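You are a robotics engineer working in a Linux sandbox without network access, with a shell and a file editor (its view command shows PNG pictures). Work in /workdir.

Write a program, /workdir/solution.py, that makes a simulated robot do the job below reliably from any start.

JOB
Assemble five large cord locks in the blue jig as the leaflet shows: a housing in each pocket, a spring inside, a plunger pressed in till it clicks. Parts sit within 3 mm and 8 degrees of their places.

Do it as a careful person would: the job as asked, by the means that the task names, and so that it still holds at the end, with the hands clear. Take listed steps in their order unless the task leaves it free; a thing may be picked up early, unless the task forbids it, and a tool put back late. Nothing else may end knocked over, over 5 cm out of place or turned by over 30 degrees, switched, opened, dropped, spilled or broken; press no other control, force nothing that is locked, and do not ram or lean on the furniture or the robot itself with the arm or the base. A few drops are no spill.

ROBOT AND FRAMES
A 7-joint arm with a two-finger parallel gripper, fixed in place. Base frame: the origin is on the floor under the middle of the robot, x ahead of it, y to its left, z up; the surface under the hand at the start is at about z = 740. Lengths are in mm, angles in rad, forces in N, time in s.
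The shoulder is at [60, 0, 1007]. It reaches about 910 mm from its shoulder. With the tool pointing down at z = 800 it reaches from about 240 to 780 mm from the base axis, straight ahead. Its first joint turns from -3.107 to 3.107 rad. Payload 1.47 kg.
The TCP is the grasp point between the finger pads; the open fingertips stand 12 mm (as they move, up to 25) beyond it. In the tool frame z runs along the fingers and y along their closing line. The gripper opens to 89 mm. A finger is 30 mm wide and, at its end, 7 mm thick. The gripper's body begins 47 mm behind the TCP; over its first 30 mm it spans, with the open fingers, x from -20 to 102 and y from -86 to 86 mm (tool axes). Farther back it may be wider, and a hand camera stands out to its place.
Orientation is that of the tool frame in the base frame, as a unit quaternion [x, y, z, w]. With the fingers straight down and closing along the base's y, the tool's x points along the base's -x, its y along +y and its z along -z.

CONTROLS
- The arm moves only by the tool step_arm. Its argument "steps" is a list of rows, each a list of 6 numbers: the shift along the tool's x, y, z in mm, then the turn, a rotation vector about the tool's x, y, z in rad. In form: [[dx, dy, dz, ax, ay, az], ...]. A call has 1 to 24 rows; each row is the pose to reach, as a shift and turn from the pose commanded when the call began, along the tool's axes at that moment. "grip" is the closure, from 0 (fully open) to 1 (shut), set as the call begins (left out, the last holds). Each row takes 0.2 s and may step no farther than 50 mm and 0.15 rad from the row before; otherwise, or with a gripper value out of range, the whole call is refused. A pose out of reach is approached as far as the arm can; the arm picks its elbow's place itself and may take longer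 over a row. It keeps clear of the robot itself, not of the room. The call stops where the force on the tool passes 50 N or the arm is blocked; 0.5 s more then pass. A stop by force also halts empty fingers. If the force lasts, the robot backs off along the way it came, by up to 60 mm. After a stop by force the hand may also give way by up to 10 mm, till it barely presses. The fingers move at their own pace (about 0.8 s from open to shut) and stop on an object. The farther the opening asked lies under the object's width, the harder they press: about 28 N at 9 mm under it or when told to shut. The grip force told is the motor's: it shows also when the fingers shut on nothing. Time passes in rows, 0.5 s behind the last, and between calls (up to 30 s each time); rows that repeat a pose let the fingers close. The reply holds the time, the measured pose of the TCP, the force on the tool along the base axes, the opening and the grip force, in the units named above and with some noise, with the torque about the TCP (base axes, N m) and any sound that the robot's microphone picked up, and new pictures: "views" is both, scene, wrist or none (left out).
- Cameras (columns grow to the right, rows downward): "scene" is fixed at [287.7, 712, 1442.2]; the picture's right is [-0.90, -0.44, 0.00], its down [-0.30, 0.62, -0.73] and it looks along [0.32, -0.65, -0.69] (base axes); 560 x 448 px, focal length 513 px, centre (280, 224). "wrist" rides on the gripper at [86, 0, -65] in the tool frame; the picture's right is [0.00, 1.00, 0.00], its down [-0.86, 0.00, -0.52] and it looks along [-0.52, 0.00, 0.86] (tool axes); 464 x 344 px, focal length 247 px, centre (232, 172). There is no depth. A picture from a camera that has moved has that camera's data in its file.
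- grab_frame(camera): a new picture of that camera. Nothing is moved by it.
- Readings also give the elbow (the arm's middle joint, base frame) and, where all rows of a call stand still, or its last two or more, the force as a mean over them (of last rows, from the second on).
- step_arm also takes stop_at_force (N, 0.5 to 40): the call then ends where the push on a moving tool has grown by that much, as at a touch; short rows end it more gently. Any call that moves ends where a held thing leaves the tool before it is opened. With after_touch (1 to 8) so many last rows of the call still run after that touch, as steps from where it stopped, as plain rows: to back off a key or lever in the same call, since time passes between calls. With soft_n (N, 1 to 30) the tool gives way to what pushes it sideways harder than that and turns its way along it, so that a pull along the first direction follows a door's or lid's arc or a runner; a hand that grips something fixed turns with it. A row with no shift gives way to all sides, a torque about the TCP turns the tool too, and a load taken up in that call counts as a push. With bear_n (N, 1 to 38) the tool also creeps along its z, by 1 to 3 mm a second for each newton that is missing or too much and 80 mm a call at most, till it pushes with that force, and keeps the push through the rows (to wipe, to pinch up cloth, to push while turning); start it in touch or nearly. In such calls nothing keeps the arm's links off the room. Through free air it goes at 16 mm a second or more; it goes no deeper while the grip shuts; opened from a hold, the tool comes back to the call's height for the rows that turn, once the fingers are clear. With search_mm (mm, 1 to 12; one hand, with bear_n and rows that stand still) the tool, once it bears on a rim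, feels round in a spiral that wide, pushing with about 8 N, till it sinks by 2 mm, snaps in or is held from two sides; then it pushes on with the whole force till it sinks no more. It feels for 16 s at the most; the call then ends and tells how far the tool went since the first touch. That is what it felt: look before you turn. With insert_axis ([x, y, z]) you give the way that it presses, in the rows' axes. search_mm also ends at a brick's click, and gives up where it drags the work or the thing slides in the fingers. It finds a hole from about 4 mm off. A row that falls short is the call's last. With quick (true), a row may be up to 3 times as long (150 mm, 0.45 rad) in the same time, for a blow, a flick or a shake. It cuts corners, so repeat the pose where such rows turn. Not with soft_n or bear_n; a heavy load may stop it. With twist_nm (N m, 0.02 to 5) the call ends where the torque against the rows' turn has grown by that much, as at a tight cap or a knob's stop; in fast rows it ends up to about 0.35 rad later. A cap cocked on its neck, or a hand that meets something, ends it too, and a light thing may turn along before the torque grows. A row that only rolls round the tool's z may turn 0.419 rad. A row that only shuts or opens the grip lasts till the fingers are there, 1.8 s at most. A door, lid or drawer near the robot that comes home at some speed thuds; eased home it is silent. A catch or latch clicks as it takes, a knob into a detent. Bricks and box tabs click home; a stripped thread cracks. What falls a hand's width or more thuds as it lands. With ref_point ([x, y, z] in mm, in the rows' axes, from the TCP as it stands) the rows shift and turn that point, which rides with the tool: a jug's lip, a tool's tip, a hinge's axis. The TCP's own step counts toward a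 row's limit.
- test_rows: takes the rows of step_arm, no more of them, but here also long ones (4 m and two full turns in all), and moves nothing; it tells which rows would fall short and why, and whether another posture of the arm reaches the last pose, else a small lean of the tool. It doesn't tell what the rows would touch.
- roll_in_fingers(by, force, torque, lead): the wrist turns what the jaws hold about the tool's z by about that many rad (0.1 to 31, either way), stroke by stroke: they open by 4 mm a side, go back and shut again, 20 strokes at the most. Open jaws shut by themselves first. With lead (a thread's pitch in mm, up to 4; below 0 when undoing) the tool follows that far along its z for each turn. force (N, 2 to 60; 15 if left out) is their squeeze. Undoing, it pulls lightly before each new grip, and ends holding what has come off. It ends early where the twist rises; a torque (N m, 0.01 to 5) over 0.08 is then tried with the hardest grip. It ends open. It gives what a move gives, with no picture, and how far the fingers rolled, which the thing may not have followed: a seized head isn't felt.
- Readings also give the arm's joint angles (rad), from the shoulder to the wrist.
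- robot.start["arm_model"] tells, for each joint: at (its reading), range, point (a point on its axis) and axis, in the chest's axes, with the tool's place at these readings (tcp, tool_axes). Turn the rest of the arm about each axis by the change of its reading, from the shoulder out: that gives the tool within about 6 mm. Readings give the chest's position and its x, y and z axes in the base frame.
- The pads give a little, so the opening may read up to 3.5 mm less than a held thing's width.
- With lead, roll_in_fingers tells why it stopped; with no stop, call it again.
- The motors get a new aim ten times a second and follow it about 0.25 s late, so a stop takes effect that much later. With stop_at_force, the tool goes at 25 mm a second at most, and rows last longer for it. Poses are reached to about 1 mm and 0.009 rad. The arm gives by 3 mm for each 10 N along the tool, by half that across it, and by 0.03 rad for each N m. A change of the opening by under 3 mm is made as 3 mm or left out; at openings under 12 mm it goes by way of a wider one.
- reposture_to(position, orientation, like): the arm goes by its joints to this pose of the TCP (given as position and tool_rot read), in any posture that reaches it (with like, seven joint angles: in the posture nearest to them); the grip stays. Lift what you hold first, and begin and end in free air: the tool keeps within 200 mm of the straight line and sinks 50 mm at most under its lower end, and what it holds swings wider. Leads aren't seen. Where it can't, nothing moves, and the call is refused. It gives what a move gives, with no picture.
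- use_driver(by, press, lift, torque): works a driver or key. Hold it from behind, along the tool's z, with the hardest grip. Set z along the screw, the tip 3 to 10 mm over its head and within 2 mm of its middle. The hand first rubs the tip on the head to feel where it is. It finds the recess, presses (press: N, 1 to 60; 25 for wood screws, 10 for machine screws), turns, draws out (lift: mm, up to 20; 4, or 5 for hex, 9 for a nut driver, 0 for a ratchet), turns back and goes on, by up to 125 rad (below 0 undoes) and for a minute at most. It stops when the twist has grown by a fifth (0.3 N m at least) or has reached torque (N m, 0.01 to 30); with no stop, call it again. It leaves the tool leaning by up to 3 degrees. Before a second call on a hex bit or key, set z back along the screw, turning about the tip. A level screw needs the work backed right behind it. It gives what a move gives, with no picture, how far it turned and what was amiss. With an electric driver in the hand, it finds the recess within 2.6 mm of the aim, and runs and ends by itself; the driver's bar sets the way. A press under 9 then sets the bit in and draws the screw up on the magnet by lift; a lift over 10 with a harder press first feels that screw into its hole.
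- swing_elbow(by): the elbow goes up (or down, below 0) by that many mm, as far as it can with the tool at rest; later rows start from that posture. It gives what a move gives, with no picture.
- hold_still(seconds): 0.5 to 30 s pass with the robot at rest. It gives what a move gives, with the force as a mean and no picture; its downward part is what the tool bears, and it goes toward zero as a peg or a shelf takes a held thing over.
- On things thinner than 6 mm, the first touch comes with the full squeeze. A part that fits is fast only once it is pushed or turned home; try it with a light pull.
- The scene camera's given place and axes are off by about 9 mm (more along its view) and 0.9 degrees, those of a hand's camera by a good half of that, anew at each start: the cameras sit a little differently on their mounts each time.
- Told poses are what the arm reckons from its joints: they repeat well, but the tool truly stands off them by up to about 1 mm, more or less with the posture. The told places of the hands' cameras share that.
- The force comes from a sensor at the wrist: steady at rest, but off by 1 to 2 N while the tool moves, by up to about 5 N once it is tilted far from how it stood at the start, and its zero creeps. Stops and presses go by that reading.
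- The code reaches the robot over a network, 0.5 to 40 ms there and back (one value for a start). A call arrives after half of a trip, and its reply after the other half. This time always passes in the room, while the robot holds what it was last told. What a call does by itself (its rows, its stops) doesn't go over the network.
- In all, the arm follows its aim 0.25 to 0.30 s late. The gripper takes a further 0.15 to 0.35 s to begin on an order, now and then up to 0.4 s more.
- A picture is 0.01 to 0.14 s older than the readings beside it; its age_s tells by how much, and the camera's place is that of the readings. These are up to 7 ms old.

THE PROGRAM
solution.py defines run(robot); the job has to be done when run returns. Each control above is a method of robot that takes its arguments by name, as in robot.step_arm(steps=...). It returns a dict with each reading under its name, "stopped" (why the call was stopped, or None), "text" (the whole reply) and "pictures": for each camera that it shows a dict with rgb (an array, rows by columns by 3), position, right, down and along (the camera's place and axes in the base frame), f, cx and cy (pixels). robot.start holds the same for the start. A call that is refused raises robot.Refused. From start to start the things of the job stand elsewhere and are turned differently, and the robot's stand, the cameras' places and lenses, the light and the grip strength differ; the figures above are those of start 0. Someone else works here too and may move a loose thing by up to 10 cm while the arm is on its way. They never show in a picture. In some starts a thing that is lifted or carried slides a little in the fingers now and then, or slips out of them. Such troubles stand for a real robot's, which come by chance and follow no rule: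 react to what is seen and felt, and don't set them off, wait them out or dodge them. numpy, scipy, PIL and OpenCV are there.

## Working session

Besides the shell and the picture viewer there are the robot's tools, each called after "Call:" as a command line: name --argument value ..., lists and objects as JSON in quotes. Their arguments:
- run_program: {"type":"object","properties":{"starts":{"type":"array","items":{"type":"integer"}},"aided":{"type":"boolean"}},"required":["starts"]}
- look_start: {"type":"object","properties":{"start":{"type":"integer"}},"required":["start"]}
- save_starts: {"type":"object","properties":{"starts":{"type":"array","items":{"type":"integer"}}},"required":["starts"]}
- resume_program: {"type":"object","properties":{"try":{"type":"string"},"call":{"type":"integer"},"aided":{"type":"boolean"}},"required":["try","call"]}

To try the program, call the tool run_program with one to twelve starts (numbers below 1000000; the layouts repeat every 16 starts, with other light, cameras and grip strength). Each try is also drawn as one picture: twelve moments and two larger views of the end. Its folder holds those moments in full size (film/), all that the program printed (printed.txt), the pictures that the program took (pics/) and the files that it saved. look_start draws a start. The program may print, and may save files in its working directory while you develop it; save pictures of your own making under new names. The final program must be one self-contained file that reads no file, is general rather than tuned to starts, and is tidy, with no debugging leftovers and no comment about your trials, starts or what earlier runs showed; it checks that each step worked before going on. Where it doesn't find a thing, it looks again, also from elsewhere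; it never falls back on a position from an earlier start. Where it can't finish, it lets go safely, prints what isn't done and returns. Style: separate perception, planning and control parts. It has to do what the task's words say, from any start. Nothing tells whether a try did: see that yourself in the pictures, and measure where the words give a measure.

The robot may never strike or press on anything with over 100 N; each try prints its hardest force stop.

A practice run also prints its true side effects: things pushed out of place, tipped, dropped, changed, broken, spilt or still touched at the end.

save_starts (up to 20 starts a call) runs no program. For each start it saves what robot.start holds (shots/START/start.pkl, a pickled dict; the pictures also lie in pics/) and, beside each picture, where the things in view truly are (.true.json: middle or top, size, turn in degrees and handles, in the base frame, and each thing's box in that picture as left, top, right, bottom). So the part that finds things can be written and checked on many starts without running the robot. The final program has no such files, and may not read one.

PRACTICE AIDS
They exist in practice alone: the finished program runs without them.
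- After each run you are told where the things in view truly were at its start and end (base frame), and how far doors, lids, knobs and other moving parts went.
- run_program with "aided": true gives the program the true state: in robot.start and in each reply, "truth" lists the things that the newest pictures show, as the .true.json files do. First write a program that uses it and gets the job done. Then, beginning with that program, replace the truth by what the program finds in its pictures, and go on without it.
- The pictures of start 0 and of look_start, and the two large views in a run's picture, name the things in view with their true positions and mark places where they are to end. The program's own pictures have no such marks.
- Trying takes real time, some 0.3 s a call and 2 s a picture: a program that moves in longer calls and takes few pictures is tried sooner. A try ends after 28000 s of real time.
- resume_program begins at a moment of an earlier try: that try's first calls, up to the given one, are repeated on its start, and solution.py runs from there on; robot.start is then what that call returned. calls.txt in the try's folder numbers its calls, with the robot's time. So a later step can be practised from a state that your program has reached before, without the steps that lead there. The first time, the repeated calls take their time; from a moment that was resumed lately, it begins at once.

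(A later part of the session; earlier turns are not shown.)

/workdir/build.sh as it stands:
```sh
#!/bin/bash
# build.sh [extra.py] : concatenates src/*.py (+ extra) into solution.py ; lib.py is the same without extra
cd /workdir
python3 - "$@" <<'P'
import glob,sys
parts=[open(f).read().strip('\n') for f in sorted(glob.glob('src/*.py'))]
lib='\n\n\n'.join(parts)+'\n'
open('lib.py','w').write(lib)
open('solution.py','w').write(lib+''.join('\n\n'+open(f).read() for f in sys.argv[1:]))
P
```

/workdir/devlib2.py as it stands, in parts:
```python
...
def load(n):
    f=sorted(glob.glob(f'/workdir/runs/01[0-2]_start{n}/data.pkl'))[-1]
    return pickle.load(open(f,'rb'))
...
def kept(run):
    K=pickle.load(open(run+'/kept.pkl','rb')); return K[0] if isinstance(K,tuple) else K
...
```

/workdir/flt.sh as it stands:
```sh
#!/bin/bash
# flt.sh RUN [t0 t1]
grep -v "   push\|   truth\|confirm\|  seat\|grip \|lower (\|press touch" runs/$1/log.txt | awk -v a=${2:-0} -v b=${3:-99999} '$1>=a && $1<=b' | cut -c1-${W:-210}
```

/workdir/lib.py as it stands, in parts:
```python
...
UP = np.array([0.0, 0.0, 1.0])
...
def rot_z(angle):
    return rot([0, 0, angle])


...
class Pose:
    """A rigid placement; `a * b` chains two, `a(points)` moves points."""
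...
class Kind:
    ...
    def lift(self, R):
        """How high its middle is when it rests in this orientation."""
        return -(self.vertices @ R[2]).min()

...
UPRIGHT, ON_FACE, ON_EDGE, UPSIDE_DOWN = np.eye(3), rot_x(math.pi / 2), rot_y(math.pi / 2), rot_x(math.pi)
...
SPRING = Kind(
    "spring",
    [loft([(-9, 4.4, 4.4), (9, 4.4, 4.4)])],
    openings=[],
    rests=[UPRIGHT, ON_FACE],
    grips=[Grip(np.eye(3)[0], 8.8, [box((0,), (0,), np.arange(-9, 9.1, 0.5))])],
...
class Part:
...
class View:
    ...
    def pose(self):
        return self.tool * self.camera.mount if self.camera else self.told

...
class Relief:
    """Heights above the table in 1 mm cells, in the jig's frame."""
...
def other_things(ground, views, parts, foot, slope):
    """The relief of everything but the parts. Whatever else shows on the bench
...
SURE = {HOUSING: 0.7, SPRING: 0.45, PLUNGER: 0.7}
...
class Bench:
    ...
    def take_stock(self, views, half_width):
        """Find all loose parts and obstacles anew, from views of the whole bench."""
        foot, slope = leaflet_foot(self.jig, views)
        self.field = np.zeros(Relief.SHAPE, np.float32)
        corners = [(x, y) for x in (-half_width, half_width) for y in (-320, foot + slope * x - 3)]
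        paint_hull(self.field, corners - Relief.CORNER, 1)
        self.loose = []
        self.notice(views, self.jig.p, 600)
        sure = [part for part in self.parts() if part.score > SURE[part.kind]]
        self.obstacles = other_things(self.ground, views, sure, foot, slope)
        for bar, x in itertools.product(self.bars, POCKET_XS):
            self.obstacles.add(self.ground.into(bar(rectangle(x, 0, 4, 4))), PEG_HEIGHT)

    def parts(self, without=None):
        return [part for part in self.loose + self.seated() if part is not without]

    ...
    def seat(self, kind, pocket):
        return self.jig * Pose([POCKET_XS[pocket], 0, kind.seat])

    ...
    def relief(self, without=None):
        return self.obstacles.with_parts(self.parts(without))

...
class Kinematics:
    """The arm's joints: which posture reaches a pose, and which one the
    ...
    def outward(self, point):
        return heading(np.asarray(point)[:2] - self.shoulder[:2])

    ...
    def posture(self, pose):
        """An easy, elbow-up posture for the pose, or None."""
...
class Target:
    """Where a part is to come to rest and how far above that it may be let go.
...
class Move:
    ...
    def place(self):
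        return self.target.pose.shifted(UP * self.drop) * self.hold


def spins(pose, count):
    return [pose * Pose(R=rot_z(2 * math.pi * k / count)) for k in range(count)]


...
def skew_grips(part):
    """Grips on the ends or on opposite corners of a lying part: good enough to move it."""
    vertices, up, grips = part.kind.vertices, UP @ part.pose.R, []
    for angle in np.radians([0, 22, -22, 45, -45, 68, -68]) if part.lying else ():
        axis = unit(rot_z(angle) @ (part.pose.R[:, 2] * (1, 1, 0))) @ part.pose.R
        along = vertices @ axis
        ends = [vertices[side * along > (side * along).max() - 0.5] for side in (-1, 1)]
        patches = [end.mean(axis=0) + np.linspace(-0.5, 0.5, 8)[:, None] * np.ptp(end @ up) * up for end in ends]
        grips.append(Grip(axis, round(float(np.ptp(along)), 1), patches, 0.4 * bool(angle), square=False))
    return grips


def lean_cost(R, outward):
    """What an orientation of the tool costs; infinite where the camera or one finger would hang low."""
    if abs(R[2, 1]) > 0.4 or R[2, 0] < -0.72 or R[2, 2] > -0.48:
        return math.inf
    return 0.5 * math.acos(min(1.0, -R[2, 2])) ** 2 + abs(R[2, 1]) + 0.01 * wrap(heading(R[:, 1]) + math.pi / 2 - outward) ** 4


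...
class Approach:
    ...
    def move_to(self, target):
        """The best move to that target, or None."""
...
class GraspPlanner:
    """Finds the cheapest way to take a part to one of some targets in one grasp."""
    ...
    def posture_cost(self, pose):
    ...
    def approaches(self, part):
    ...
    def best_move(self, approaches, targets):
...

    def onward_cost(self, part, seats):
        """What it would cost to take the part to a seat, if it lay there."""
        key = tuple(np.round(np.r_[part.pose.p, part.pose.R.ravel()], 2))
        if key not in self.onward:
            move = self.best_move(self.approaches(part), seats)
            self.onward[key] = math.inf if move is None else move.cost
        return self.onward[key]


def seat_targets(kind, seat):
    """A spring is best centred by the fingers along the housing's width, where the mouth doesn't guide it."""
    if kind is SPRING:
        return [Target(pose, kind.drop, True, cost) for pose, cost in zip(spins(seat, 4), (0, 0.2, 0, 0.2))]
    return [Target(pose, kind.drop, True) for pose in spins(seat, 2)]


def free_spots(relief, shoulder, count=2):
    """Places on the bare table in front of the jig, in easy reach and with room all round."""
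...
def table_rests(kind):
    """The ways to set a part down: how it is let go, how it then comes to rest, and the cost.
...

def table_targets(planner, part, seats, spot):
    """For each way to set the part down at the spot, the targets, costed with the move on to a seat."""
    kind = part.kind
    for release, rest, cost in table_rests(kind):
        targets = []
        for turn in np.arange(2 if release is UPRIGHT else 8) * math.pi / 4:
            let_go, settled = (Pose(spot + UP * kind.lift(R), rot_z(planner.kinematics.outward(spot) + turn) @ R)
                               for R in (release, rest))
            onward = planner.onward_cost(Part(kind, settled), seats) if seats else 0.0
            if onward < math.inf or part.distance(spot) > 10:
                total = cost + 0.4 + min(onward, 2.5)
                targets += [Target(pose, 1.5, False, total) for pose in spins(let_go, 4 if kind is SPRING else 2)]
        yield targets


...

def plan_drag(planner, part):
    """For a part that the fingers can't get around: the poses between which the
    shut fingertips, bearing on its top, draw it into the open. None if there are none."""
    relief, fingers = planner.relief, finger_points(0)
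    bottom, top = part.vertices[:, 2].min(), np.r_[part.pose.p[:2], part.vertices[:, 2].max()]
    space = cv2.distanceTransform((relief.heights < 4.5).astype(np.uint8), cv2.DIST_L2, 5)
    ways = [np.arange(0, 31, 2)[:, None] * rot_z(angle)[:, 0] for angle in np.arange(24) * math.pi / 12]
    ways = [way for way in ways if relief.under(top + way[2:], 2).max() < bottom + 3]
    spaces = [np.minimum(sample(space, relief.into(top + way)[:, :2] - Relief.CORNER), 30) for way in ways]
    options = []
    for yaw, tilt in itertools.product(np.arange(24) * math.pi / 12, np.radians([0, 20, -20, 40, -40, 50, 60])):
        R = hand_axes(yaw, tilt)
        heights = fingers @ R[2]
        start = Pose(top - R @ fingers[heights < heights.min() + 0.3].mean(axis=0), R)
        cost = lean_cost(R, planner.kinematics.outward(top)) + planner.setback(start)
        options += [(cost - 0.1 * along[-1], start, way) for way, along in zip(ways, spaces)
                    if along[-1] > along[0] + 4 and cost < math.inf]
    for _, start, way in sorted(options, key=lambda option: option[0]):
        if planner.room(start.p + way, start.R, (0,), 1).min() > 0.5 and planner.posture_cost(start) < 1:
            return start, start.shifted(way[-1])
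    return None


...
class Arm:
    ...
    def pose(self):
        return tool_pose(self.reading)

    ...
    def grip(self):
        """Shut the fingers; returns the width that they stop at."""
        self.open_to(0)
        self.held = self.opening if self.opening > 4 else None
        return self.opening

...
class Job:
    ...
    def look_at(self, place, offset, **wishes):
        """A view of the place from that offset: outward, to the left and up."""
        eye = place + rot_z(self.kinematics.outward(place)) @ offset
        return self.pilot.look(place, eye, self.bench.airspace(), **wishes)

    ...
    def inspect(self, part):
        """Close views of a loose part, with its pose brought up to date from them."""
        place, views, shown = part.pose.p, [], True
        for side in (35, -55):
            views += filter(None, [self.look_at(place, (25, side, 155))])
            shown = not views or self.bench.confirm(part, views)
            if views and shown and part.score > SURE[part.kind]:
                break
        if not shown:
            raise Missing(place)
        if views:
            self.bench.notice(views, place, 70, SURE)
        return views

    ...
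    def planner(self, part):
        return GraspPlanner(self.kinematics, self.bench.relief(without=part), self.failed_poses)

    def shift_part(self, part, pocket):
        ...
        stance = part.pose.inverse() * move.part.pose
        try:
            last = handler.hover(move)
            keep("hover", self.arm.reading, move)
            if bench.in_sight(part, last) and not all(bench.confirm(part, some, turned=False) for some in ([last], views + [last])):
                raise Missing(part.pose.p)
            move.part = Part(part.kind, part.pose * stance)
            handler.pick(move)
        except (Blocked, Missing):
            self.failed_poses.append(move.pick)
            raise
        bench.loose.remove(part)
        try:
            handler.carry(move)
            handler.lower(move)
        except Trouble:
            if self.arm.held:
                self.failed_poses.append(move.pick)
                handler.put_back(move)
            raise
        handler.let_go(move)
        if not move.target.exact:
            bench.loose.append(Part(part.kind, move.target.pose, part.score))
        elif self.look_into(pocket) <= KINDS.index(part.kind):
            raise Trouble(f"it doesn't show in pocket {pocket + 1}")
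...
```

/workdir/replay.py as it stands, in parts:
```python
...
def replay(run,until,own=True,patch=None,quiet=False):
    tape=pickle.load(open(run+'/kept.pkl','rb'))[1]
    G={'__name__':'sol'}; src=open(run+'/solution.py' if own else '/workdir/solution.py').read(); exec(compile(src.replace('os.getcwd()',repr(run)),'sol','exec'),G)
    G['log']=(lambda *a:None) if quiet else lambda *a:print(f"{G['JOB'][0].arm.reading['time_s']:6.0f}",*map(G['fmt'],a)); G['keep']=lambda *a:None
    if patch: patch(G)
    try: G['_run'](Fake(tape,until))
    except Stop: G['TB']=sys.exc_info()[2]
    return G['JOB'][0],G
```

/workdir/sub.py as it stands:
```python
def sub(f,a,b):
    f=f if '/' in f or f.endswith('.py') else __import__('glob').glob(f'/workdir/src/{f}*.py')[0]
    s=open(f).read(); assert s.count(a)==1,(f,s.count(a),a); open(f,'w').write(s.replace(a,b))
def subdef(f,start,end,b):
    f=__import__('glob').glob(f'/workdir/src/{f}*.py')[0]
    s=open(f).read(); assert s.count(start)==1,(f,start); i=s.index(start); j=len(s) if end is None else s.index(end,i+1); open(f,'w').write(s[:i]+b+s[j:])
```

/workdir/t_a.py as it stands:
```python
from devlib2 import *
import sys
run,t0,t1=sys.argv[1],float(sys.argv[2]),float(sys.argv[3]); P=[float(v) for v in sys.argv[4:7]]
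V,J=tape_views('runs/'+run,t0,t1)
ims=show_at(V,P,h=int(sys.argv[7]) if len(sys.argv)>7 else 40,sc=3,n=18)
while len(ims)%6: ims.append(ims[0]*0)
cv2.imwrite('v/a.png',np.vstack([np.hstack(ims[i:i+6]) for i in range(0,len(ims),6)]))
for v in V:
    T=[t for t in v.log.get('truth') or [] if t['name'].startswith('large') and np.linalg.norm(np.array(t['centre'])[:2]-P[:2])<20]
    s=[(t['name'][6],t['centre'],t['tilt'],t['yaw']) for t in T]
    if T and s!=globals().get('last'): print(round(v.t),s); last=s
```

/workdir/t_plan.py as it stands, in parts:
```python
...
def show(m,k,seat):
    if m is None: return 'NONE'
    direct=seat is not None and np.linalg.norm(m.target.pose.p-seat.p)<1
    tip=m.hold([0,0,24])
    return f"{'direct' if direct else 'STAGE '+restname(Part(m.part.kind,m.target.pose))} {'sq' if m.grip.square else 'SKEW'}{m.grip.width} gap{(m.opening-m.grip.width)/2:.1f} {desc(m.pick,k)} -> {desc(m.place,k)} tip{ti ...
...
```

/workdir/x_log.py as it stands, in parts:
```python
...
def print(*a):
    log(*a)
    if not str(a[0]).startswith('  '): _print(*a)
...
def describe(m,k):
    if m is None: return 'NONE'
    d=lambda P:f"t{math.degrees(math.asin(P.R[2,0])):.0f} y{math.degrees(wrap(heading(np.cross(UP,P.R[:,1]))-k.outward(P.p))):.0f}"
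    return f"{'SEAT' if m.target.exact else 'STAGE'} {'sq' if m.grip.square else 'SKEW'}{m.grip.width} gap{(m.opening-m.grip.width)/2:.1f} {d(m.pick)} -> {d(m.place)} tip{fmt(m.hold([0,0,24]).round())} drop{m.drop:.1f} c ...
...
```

```bash
cd /workdir && cat > t_dbg.py <<'P'
from replay import *
job,G=replay('runs/022_start39',506,quiet=True)
globals().update({k:v for k,v in G.items() if k not in('print','run','__name__')})
b=job.bench; part=[p for p in b.loose if p.kind is SPRING][0]; print(part.pose.p,part.pose.R,b.jig.p)
pickle.dump((b.relief(part).heights,b.jig.p,b.jig.R,part.pose.p,part.pose.R,pickle.load(open('runs/022_start39/kept.pkl','rb'))[1][0]),open('v/dbg.pkl','wb'))
pl=job.planner(part); A=pl.approaches(part)
print([(round(math.degrees(math.asin(a.R[2,0]))),len(a.placings),round(a.cost,2)) for a in A if a.grip.square and abs(a.R[2,0])>0.8])
spots=free_spots(pl.relief,job.kinematics.shoulder); print(spots)
for spot in spots:
  for T in table_targets(pl,part,seat_targets(SPRING,b.seat(SPRING,4)),spot): print(len(T),[round(t.cost,2) for t in T[:3]],describe(pl.best_move(A,T),job.kinematics))
P
python3 t_dbg.py
```

```text
Pocket 4, housing: it slipped out of the fingers; looking again.
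Pocket 2, spring: it slipped out of the fingers; looking again.
[491.74 130.81 746.31] [[-0.29  0.    0.96]
 [ 0.96 -0.    0.29]
 [ 0.    1.    0.  ]] [590.92 130.95 741.92]
[(55, 0, np.float64(1.43)), (60, 0, np.float64(1.52)), (55, 0, np.float64(0.46)), (60, 32, np.float64(0.55)), (57, 0, np.float64(1.79)), (57, 0, np.float64(0.81)), (57, 0, np.float64(1.79)), (57, 0, np.float64(0.81)), (55, 0, np.float64(1.43)), (60, 0, np.float64(1.52)), (55, 0, np.float64(0.46)), (60, 32, np.float64(0.55)), (57, 0, np.float64(1.79)), (57, 0, np.float64(0.81)), (57, 0, np.float64(1.79)), (57, 0, np.float64(0.81))]
[array([490.92, 130.71, 741.92]), array([460.76, 200.64, 741.92])]
8 [np.float64(0.5), np.float64(0.5), np.float64(0.5)] NONE
32 [np.float64(0.7), np.float64(0.7), np.float64(0.7)] NONE
0 [] NONE
8 [np.float64(0.5), np.float64(0.5), np.float64(0.5)] NONE
32 [np.float64(0.7), np.float64(0.7), np.float64(0.7)] NONE
32 [3.2, 3.2, 3.2] STAGE sq8.8 gap5.0 t-0 y0 -> t-0 y0 tip[0.0,-2.0,-0.0] drop0.0 cost3.22
```

```bash
cd /workdir && cat > t_dbg2.py <<'P'
from devlib2 import *
H,p,R,pp,pR,start=pickle.load(open('v/dbg.pkl','rb')); k=Kinematics(start); rel=Relief(Pose(p,R),H); part=Part(SPRING,Pose(pp,pR)); pl=GraspPlanner(k,rel)
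A=[a for a in pl.approaches(part) if a.grip.square and a.R[2,0]>0.8 and len(a.placings)]
spot=free_spots(rel,k.shoulder)[0]
T=list(itertools.islice(table_targets(pl,part,[],spot),2))[1]
for a in A:
    for t in T:
        c=lean_cost(t.pose.R@a.part.pose.R.T@a.R,k.outward(t.pose.p))
        if c<1:
            m=a.move_to(t); print(round(c,2),m and (round(m.cost,2),pl.posture_cost(m.pick),pl.posture_cost(m.place),k.posture(m.pick)))
print(k.low,k.high,k.shoulder)
P
python3 t_dbg2.py
```

```text
0.3 None
0.32 None
0.12 (np.float64(1.07), inf, 0.03867258976811066, array([ 0.29,  0.81,  0.  ,  2.74, -0.  , -1.46, -0.  ]))
0.25 None
0.33 None
0.37 (np.float64(1.07), inf, 0.10317824673540975, array([ 0.29,  0.81,  0.  ,  2.74, -0.  , -1.46, -0.  ]))
0.63 None
0.24 None
0.39 None
0.39 None
0.25 None
0.63 None
0.37 (np.float64(1.07), inf, 0.10306628142417597, array([ 0.29,  0.81,  0.  ,  2.74, -0.  , -1.46, -0.  ]))
0.33 None
0.3 None
0.12 (np.float64(1.07), inf, 0.038662298962297476, array([ 0.29,  0.81,  0.  ,  2.74, -0.  , -1.46, -0.  ]))
0.32 None
0.55 None
0.63 None
0.06 (np.float64(1.07), inf, 0.008674580211643296, array([ 0.29,  0.81,  0.  ,  2.74, -0.  , -1.46, -0.  ]))
0.33 None
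0.39 None
0.06 (np.float64(1.07), inf, 3.108252045257862e-10, array([ 0.29,  0.81,  0.  ,  2.74, -0.  , -1.46, -0.  ]))
0.39 None
0.55 None
0.33 None
0.06 (np.float64(1.07), inf, 0.00867025366156197, array([ 0.29,  0.81,  0.  ,  2.74, -0.  , -1.46, -0.  ]))
0.63 None
[-3.05 -2.02 -3.05 -0.05 -3.05 -1.66 -3.05] [3.05 2.06 3.05 3.16 3.05 3.11 3.05] [  59.8    -0.11 1007.  ]
```

```bash
cd /workdir && python3 - <<'P'
from sub import *
subdef('32','def table_targets(','def plan_drag','''def table_targets(planner, part, seats, spot, may_stall):
    """For each way to set the part down at the spot, the targets, costed with the moves on to a seat:
    straight there, or by way of a better rest. With `may_stall` also those from which no way on is seen."""
    kind, goals = part.kind, list(seats)
    for release, rest, cost in table_rests(kind):
        targets = []
        for turn in np.arange(2 if release is UPRIGHT else 8) * math.pi / 4:
            let_go, settled = (Pose(spot + UP * kind.lift(R), rot_z(planner.kinematics.outward(spot) + turn) @ R)
                               for R in (release, rest))
            onward = planner.onward_cost(Part(kind, settled), seats, goals) if seats else 0.0
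            if onward < math.inf or may_stall:
                total = cost + 0.4 + min(onward, 5)
                targets += [Target(pose, 1.5, False, total) for pose in spins(let_go, 4 if kind is SPRING else 2)]
        goals += [target for target in targets if target.cost < 5]
        yield targets


def plan_move(planner, part, seat=None):
    """A move that takes the part to its seat, or else to a place on the table
    from which it can be taken there; without a seat, to any free place."""
    approaches = planner.approaches(part)
    if not any(len(approach.placings) for approach in approaches):
        return None
    seats = [] if seat is None else seat_targets(part.kind, seat)
    moves = [planner.best_move(approaches, seats)]
    if moves[0] is not None and moves[0].cost < (1.25 if part.lying else 0.7):
        return moves[0]
    spots = free_spots(planner.relief, planner.kinematics.shoulder)
    for spot in spots:
        for targets in table_targets(planner, part, seats, spot, min(map(part.distance, spots)) > 10):
            moves.append(planner.best_move(approaches, targets))
            if moves[-1] is not None and moves[-1].cost - moves[-1].target.cost < 0.7 and moves[-1].cost < 5:
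                break
        if any(move.cost < 5 for move in filter(None, moves[1:])):
            break
    return min(filter(None, moves), key=lambda move: move.cost, default=None)


''')
subdef('32','    def onward_cost(','def seat_targets','''    def onward_cost(self, part, *choices):
        """What it would cost to take the part from there to the first choice of targets that it can get to."""
        key = tuple(np.round(np.r_[part.pose.p, part.pose.R.ravel()], 2))
        if key not in self.onward:
            approaches = self.approaches(part)
            moves = filter(None, (self.best_move(approaches, targets) for targets in choices))
            self.onward[key] = next((move.cost for move in moves), math.inf)
        return self.onward[key]


''')
P
./build.sh x_log.py; cat > t_dbg2.py <<'P'
from devlib2 import *
from t_plan import show
H,p,R,pp,pR,start=pickle.load(open('v/dbg.pkl','rb')); k=Kinematics(start); rel=Relief(Pose(p,R),H); part=Part(SPRING,Pose(pp,pR))
seat=rel.frame*Pose([92,0,18])
for q in (part,Part(SPRING,Pose([486.02,226.21,746.29],pR))):
  for _ in range(4):
    t=time.time(); m=plan_move(GraspPlanner(k,rel),q,seat); print(show(m,k,seat),m.target.pose.p,f'{time.time()-t:.0f}s')
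    if m.target.exact: break
    q=Part(SPRING,m.target.pose)
P
python3 t_dbg2.py; ./flt.sh 022_start36 380 1923
```

```text
STAGE on its face sq8.8 gap5.0 tilt  -0 yaw    0 -> tilt  -0 yaw  -90 tip[ 0. -2. -0.] drop0.0 cost3.39 [490.92 130.71 746.32] 12s
STAGE upright sq8.8 gap5.0 tilt  60 yaw  -92 -> tilt -20 yaw   -0 tip[  0. -10.  -2.] drop0.0 cost2.59 [490.92 130.71 751.55] 12s
direct sq8.8 gap5.0 tilt  -0 yaw   -0 -> tilt -10 yaw   -4 tip[ 0. -4.  2.] drop24.7 cost0.22 [591.14  38.95 759.92] 0s
STAGE on its face SKEW18.0 gap5.0 tilt  -0 yaw   79 -> tilt  -0 yaw    0 tip[-0. -3. -0.] drop0.0 cost3.38 [490.92 130.71 746.32] 12s
STAGE upright sq8.8 gap5.0 tilt  60 yaw  -92 -> tilt -20 yaw   -0 tip[  0. -10.  -2.] drop0.0 cost2.59 [490.92 130.71 751.55] 12s
direct sq8.8 gap5.0 tilt  -0 yaw   -0 -> tilt -10 yaw   -4 tip[ 0. -4.  2.] drop24.7 cost0.22 [591.14  38.95 759.92] 0s
   386 stock ((p [505.0,358.0,744.0] 1.03) (p [804.0,379.0,744.0] 1.00) (p [504.0,25.0,744.0] 0.96) (p [588.0,163.0,744.0] 0.95) (p [826.0,45.0,744.0] 0.84) (h [676.0,141.0,758.0] 0.69) (s [538.0,272.0,749.0] 0
   423 housing 4 [676.07,141.74,757.95] 0.51 NONE
   423 drag housing [676.07,141.74,757.95] None
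   478 stock ((p [506.0,359.0,744.0] 1.00) (p [504.0,25.0,744.0] 1.00) (p [804.0,379.0,744.0] 0.96) (p [827.0,45.0,744.0] 0.95) (p [588.0,163.0,744.0] 0.94) (h [676.0,141.0,758.0] 0.77) (s [540.0,242.0,749.0] 0
   516 housing 4 [676.21,141.46,758.09] 0.46 SEAT sq17.9 gap5.0 t0 y-51 -> t0 y77 tip[0.0,0.0,5.0] drop0.0 cost0.18
   565 spring 0 [592.83,199.26,749.0] 0.59 SEAT sq8.8 gap5.0 t0 y-6 -> t-0 y-29 tip[0.0,-0.0,1.0] drop24.0 cost0.10
   600 spring 1 [538.32,272.51,748.98] 0.53 SEAT sq8.8 gap5.0 t-0 y15 -> t-0 y-25 tip[-0.0,-0.0,1.0] drop24.0 cost0.10
   620 CHAOS from [-49.0,22.0,79.0] (([-59.0,94.0,16.0] 90) ([-93.0,-0.0,18.0] 0))
   620 Pocket 2, spring: test drop; looking again.
   631 near ((spring [734.1,287.08,756.38] 0.65) (spring [774.99,277.69,744.37] 0.51) (spring [757.65,294.45,748.98] 0.41))
   636 spring 1 [540.22,242.59,748.93] 0.57 SEAT sq8.8 gap5.0 t0 y18 -> t-0 y-25 tip[0.0,-0.0,1.0] drop23.9 cost0.11
   667 spring 2 [734.41,287.03,756.38] 0.63 STAGE sq8.8 gap5.0 t20 y-2 -> t20 y44 tip[-0.0,2.0,16.0] drop0.0 cost3.77
   700 spring 2 [440.63,238.81,744.38] 0.68 STAGE sq8.8 gap5.0 t60 y46 -> t-20 y0 tip[-0.0,10.0,-2.0] drop0.0 cost2.75
   709 no route [0.64,-0.03,0.01,2.66,-0.07,0.3,0.14] [382.71,244.61,815.07] [436.26,220.66,788.4]
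   709 Pocket 3, spring: no way there; looking again.
   719 near ((spring [440.56,238.56,744.36] 0.76))
   726 spring 2 [775.3,277.75,744.37] 0.59 NONE
   733 spring 2 [757.31,294.18,748.98] 0.57 SEAT sq8.8 gap5.0 t20 y-23 -> t20 y-21 tip[0.0,-12.0,6.0] drop24.1 cost0.42
   748 stop stopped in row 4: the held thing left the tool; the commanded pose is now the measured one [-32.37,-13.88,0.5,0.0,0.01,-0.03]
   748 Pocket 3, spring: it slipped out of the fingers; looking again.
   756 near ((plunger [588.35,163.33,744.32] 0.96) (spring [706.13,259.26,744.37] 0.61))
   762 spring 2 [706.57,259.53,744.37] 0.57 STAGE sq8.8 gap5.0 t-0 y14 -> t0 y0 tip[0.0,-2.0,18.0] drop0.0 cost3.71
   801 spring 2 [480.18,160.01,744.39] 0.78 NONE
   812 spring 2 [775.21,277.95,744.38] 0.48 STAGE sq8.8 gap5.0 t45 y-8 -> t45 y0 tip[0.0,-8.0,-4.0] drop0.0 cost4.90
   847 spring 2 [418.85,318.04,744.39] 0.77 STAGE sq8.8 gap5.0 t60 y0 -> t-20 y0 tip[-0.0,10.0,-2.0] drop0.0 cost2.49
   883 spring 2 [422.44,320.4,748.99] 0.53 SEAT sq8.8 gap5.0 t0 y4 -> t-0 y-22 tip[-0.0,-0.0,1.0] drop24.0 cost0.10
   905 CHAOS from [30.0,31.0,83.0] (([-47.0,-0.0,18.0] 0) ([29.0,30.0,9.0] 0))
   905 Pocket 3, spring: test drop; looking again.
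   913 near ((plunger [588.51,163.41,744.33] 0.93) (spring [669.73,198.59,749.0] 0.58))
   923 spring 2 [669.92,199.39,749.0] 0.52 SEAT sq8.8 gap5.0 t-0 y-18 -> t-0 y-21 tip[-0.0,-10.0,1.0] drop24.0 cost0.20
   958 spring 3 [480.1,159.96,744.39] 0.77 NONE
   967 spring 3 [440.65,239.19,744.36] 0.68 STAGE sq8.8 gap5.0 t60 y47 -> t-20 y0 tip[0.0,-10.0,-4.0] drop0.0 cost2.76
  1007 spring 3 [480.44,160.01,744.4] 0.75 NONE
  1016 spring 3 [441.7,240.14,748.99] 0.46 SEAT sq8.8 gap5.0 t-0 y13 -> t-0 y-18 tip[-0.0,-0.0,1.0] drop24.0 cost0.10
  1052 spring 4 [480.22,160.12,744.4] 0.75 STAGE sq8.8 gap1.3 t50 y0 -> t-30 y-43 tip[-0.0,-9.0,-2.0] drop0.0 cost3.64
  1065 Pocket 5, spring: it is gone from its place; looking again.
  1075 near ((plunger [588.44,163.59,744.29] 0.99) (spring [432.73,78.18,744.39] 0.74))
  1078 spring 4 [432.45,77.93,744.4] 0.77 STAGE sq8.8 gap5.0 t0 y7 -> t-0 y0 tip[0.0,-2.0,-0.0] drop0.0 cost3.22
  1108 spring 4 [440.36,239.44,744.39] 0.70 STAGE sq8.8 gap1.3 t55 y0 -> t-25 y0 tip[-0.0,-9.0,-2.0] drop0.0 cost3.68
  1142 spring 4 [441.45,239.98,748.99] 0.54 SEAT sq8.8 gap5.0 t-0 y13 -> t-0 y-13 tip[-0.0,-0.0,1.0] drop24.0 cost0.10
  1176 plunger 0 [588.43,163.44,744.29] 0.71 SEAT sq13.7 gap5.0 t60 y-20 -> t-30 y150 tip[0.0,10.0,1.0] drop0.8 cost1.57
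  1195 refused [0.76,0.48,-0.16,2.51,0.7,-0.88,-0.06] [0.79,0.41,-0.22,1.99,-0.59,0.36,-2.02]
  1244 plunger 1 [505.37,358.78,744.19] 0.91 STAGE sq13.7 gap5.0 t0 y-52 -> t-0 y0 tip[0.0,-2.0,1.0] drop0.0 cost1.55
  1268 stop stopped in row 7: the held thing left the tool; the commanded pose is now the measured one [-3.67,-6.3,-0.2,-0.0,0.01,0.04]
  1268 Pocket 2, plunger: it slipped out of the fingers; looking again.
  1276 near ((plunger [460.26,287.02,744.31] 0.84))
  1282 plunger 1 [460.0,287.12,744.3] 0.86 SEAT sq13.7 gap5.0 t-40 y-3 -> t50 y-26 tip[-0.0,7.0,1.0] drop1.8 cost1.09
  1303 CHAOS from [-39.0,25.0,91.0] (([13.0,56.0,7.0] 90) ([-93.0,1.0,38.0] 0))
  1303 Pocket 2, plunger: test drop; looking again.
  1312 near ((plunger [695.99,215.47,746.83] 1.04))
  1321 plunger 1 [695.88,215.34,746.92] 0.72 STAGE sq8.7 gap5.0 t-0 y9 -> t0 y0 tip[3.0,0.0,4.0] drop0.0 cost2.20
  1343 Pocket 2, plunger: it is gone from its place; looking again.
  1354 near ((plunger [696.05,215.4,746.85] 0.77))
  1358 plunger 1 [803.77,379.44,744.35] 0.77 SEAT sq13.7 gap5.0 t45 y29 -> t-45 y154 tip[-0.0,8.0,1.0] drop1.9 cost1.75
  1426 plunger 2 [503.49,25.43,744.29] 0.82 STAGE sq13.7 gap5.0 t-0 y-54 -> t0 y0 tip[-0.0,-2.0,2.0] drop0.0 cost1.46
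  1457 plunger 2 [826.64,44.97,744.34] 0.75 NONE
  1461 plunger 2 [440.5,239.56,744.34] 0.88 SEAT sq13.7 gap5.0 t-35 y-0 -> t55 y-22 tip[-0.0,6.0,1.0] drop4.1 cost1.02
  1522 plunger 3 [826.84,44.71,744.35] 0.86 NONE
  1527 plunger 3 [695.94,215.36,746.85] 0.71 STAGE SKEW17.7 gap5.0 t-0 y-13 -> t0 y-22 tip[4.0,0.0,2.0] drop0.0 cost2.55
  1557 stop stopped in row 1: the held thing left the tool; the commanded pose is now the measured one [-0.04,-0.65,-48.77,0.0,-0.01,0.01]
  1557 Pocket 4, plunger: it slipped out of the fingers; looking again.
  1566 near ((plunger [438.62,251.88,744.35] 0.85))
  1574 plunger 3 [438.43,251.87,744.34] 0.78 STAGE sq13.7 gap5.0 t0 y-24 -> t0 y90 tip[0.0,-2.0,1.0] drop0.0 cost1.61
  1609 plunger 3 [826.42,44.83,744.36] 0.81 NONE
  1614 plunger 3 [440.74,238.61,744.34] 0.95 SEAT sq13.7 gap5.0 t-35 y-88 -> t55 y-18 tip[-0.0,6.0,1.0] drop4.1 cost1.10
  1637 CHAOS from [21.0,5.0,81.0] (([37.0,68.0,14.0] 129) ([-1.0,-0.0,38.0] 0) ([-47.0,-0.0,38.0] 0))
  1637 Pocket 4, plunger: test drop; looking again.
  1645 near ((plunger [707.93,191.14,754.6] 0.74))
  1653 plunger 3 [705.85,189.94,751.54] 0.75 STAGE sq8.7 gap5.0 t20 y-1 -> t-18 y0 tip[1.0,0.0,4.0] drop0.0 cost2.34
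  1695 plunger 3 [826.53,44.59,744.37] 0.82 NONE
  1695 drag plunger [826.53,44.59,744.37] ([-21.21,21.21,0.0] [0.56,-0.32,-0.77])
  1713 drag touch True [0.53,0.13,0.62]
  1718 dragged [-0.46,0.92,0.72] [0.6,-0.3,2.3]
  1728 near ((plunger [804.51,66.92,744.33] 0.92))
  1731 plunger 3 [804.48,67.17,744.34] 0.74 STAGE SKEW30.8 gap5.0 t20 y-5 -> t20 y45 tip[12.0,2.0,0.0] drop0.0 cost2.60
  1771 plunger 3 [480.42,159.16,744.33] 0.82 SEAT sq13.7 gap5.0 t-35 y-43 -> t55 y-18 tip[-0.0,6.0,1.0] drop4.1 cost0.99
  1822 drag plunger [440.11,239.21,746.88] None
  1854 stock ((p [443.0,240.0,747.0] 0.80))
  1854 drag plunger [442.92,240.12,746.62] None
  1864 plunger 4 [442.44,240.63,746.62] 0.79 SEAT sq8.7 gap5.0 t50 y1 -> t-40 y-101 tip[-6.0,-0.0,6.0] drop0.1 cost1.07
  1880 refused [0.28,-0.03,0.28,2.96,-0.02,-0.66,0.02] [0.1,-0.02,0.28,2.52,0.37,0.18,0.56]
  1923 5 of 5 cord locks are assembled.
```

```bash
cd /workdir && python3 - <<'P'
from sub import *
sub('32','0.4 * bool(angle), square=False','0.2 + 0.3 * bool(angle), square=False')
sub('60','''        except (Blocked, Missing):
            self.failed_poses''','''        except Trouble:
            self.failed_poses''')
P
grep -v "   push\|  seat\|grip \|lower (\|press touch" runs/022_start36/log.txt | awk '$1>=20 && $1<=560' | grep -v "truth lift\|truth hand" | cut -c1-200 | tail -32; python3 t_a.py 022_start36 300 530 676 142 758 48
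```

```text
   195 CHAOS from [21.0,-6.0,59.0] (([-46.0,-0.0,24.0] 0) ([23.0,-6.0,41.0] 0) ([87.0,36.0,18.0] 0))
   195 Pocket 3, housing: test drop; looking again.
   204 near ((plunger [588.62,163.36,744.29] 0.88) (housing [676.31,141.3,758.02] 0.78) (housing [633.54,205.79,780.11] 0.78) (spring [593.34,199.25,748.99] 0.60) (spring [541.22,241.79,748.98] 0.51) 
   215    confirm housing [-0.2,-0.4,-0.0,-0.0,0.0,0.02] 0.78 (0.83 0.96 0.77 0.01)
   215 housing 2 [633.33,205.39,780.1] 0.78 SEAT sq17.9 gap5.0 t0 y72 -> t0 y68 tip[0.0,0.0,-1.0] drop0.0 cost0.08
   222    truth hover [0.67,0.61,0.9] tool [0.59,0.68,-0.9] tilt 0 yaw -89.00 exp 0.15
   222    confirm housing [0.24,-0.19,-0.01,-0.0,0.0,-0.01] 0.90 (0.93 0.96 0.81 0.00)
   222    confirm housing [-0.14,0.06,0.03,-0.0,0.0,-0.0] 0.91 (0.92 0.98 0.83 0.00)
   257    confirm housing [-0.11,-0.08,-0.02,-0.0,-0.0,-0.0] 0.34 (0.35 0.93 0.80 0.42)
   261    confirm housing [-0.04,0.23,0.05,0.0,-0.0,-0.0] 0.48 (0.49 0.95 0.90 0.45)
   261 housing 3 [676.15,141.45,758.05] 0.48 NONE
   279    confirm housing [-0.11,-0.01,0.1,0.0,0.0,-0.01] 0.68 (0.80 0.97 0.77 0.19)
   283    confirm housing [-0.11,0.04,0.05,-0.0,0.0,0.01] 0.81 (0.86 0.97 0.88 0.21)
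   283 housing 3 [731.85,126.09,758.03] 0.81 SEAT sq17.9 gap5.0 t-0 y-11 -> t0 y72 tip[0.0,-0.0,-1.0] drop0.0 cost0.04
   292    truth hover [0.15,0.91,-0.03] tool [0.16,-0.91,0.04] tilt 0 yaw 0.00 exp 0.04
   292    confirm housing [0.07,0.08,-0.03,0.0,0.0,-0.01] 0.69 (0.89 0.96 0.76 0.29)
   292    confirm housing [-0.08,-0.06,0.0,-0.0,0.0,0.01] 0.81 (0.89 0.98 0.85 0.24)
   326    confirm housing [0.19,-0.15,-0.02,0.0,-0.0,0.0] 0.36 (0.37 0.95 0.82 0.43)
   329    confirm housing [-0.14,0.13,0.0,-0.0,0.0,-0.01] 0.47 (0.46 0.97 0.91 0.45)
   329 housing 4 [676.21,141.43,758.03] 0.47 NONE
   386 stock ((p [505.0,358.0,744.0] 1.03) (p [804.0,379.0,744.0] 1.00) (p [504.0,25.0,744.0] 0.96) (p [588.0,163.0,744.0] 0.95) (p [826.0,45.0,744.0] 0.84) (h [676.0,141.0,758.0] 0.69) (s [538.0,272.
   419    confirm housing [-0.03,0.19,-0.02,0.0,-0.0,-0.01] 0.37 (0.38 0.95 0.82 0.43)
   423    confirm housing [0.13,0.16,-0.01,0.0,-0.0,-0.0] 0.51 (0.53 0.96 0.91 0.45)
   423 housing 4 [676.07,141.74,757.95] 0.51 NONE
   423 drag housing [676.07,141.74,757.95] None
   478 stock ((p [506.0,359.0,744.0] 1.00) (p [504.0,25.0,744.0] 1.00) (p [804.0,379.0,744.0] 0.96) (p [827.0,45.0,744.0] 0.95) (p [588.0,163.0,744.0] 0.94) (h [676.0,141.0,758.0] 0.77) (s [540.0,242.
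   512    confirm housing [0.07,0.09,-0.02,-0.0,-0.0,0.01] 0.36 (0.37 0.95 0.82 0.44)
   516    confirm housing [-0.13,0.12,0.02,0.0,-0.0,-0.01] 0.46 (0.47 0.96 0.90 0.46)
   516 housing 4 [676.21,141.46,758.09] 0.46 SEAT sq17.9 gap5.0 t0 y-51 -> t0 y77 tip[0.0,0.0,5.0] drop0.0 cost0.18
   532    truth hover [-0.21,0.54,-0.09] tool [-0.49,-0.29,0.09] tilt 0 yaw -38.00 exp 0.17
   532    confirm housing [-0.12,0.01,-0.03,-0.0,0.0,0.01] 0.49 (0.60 0.96 0.87 0.61)
   532    confirm housing [0.08,0.01,0.02,0.0,0.0,-0.0] 0.50 (0.54 0.97 0.91 0.53)
303 [('h', [676.0, 142.0, 758.0], 0, -38.0)]
```

View /workdir/v/a.png

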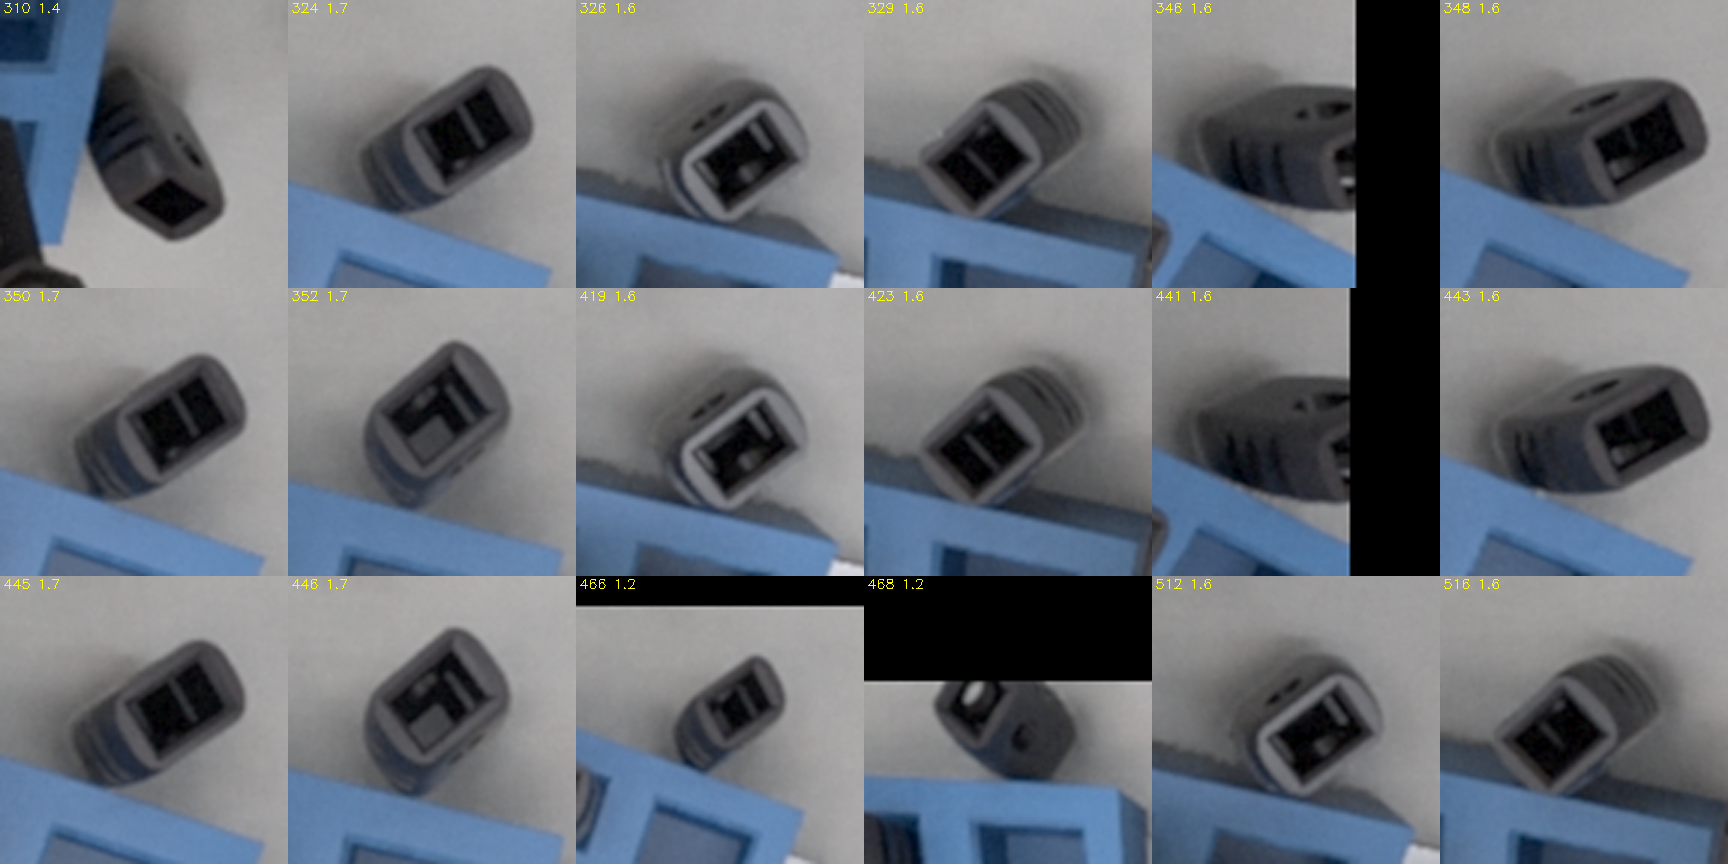

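```bash
cd /workdir && python3 - <<'P'
from sub import *
sub('28','''        sure = [part for part in self.parts() if part.score > SURE[part.kind]]
        self.obstacles = other_things(self.ground, views, sure, foot, slope)''','''        trusted = [part for part in self.parts()    # a doubtful one at the bench's sides may be something else
                   if part.score > SURE[part.kind] or abs(self.ground.into(part.pose.p)[0]) < 255]
        self.obstacles = other_things(self.ground, views, trusted, foot, slope)''')
sub('60','''        for side in (35, -55):
            views += filter(None, [self.look_at(place, (25, side, 155))])''','''        for offset in ((25, 35, 155), (25, -55, 155), (-50, 0, 150)):
            views += filter(None, [self.look_at(place, offset)])''')
P
grep -v "   push\|  seat\|grip \|lower (\|press touch" runs/020_start106/log.txt | awk '$1>=20 && $1<=160' | cut -c1-200; python3 t_a.py 020_start106 0 150 532 -427 758 48
```

```text
    27 jig [438.03,-466.49,740.26] 0.95 [85.1,4.24,-62.15]
    61 stock ((p 1.08) (p 1.06) (p 1.06) (p 1.04) (h 1.03) (p 1.01) (h 0.99) (h 0.96) (h 0.89) (h 0.81) (s 0.73) (s 0.67) (s 0.66) (s 0.64) (s 0.56))
    93    confirm housing [-0.03,-0.14,-0.01,0.0,0.0,0.01] 0.90 (0.94 0.95 0.87 0.10)
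    93 housing 0 [505.9,-307.91,758.18] 0.90 SEAT sq17.9 gap5.0 t-0 y67 -> t-0 y87 tip[-0.0,0.0,2.0] drop0.8 cost0.16
    99    truth hover [0.1,-0.09,-0.18] tool [0.04,0.13,0.18] tilt 0 yaw -147.00 exp 0.07
    99    confirm housing [0.41,0.04,-0.03,0.0,0.0,0.0] 0.94 (0.94 0.96 0.94 0.19)
    99    confirm housing [-0.31,-0.05,-0.08,0.0,0.0,-0.0] 0.98 (0.97 0.97 0.93 0.16)
   106    truth lift [0.38,0.55,-0.27] tool [0.62,-0.25,0.26] tilt 0 yaw -147.00 exp 0.17
   110    truth hand [0.26,-0.66,0.54] tool [-0.28,0.65,-0.54] tilt 0 yaw -135.00 exp 0.27
   126    confirm housing [0.69,1.07,-3.9,0.63,-2.11,2.2] 0.24 (0.43 0.60 0.74 0.35)
   128    confirm housing [2.52,2.06,-3.8,0.57,-2.1,2.17] 0.27 (0.38 0.60 0.90 0.36)
   128 Pocket 2, housing: it is gone from its place; looking again.
   135 near ((spring [634.78,-439.0,749.23] 0.67) (housing [532.66,-428.32,758.22] 0.67))
   141    confirm housing [0.25,0.04,-0.01,0.0,0.0,0.0] 0.72 (0.77 0.93 0.87 0.21)
   141 housing 1 [378.99,-465.16,758.25] 0.72 SEAT sq17.9 gap5.0 t0 y-21 -> t0 y-89 tip[6.0,-0.0,-1.0] drop0.0 cost0.14
   145    truth hover [0.01,0.16,-0.25] tool [-0.15,-0.05,0.25] tilt 0 yaw 104.00 exp 0.21
   145    confirm housing [-0.23,-0.28,-0.02,0.0,0.0,0.01] 0.79 (0.93 0.96 0.81 0.23)
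   145    confirm housing [0.04,0.19,-0.1,-0.0,0.0,-0.01] 0.81 (0.89 0.97 0.86 0.23)
   156    truth lift [0.27,-0.08,-0.23] tool [0.15,-0.24,0.23] tilt 0 yaw 105.00 exp 0.52
6 [('h', [530.0, -426.0, 758.0], 0, -72.0)]
124 [('h', [533.0, -429.0, 758.0], 0, -74.0)]
```

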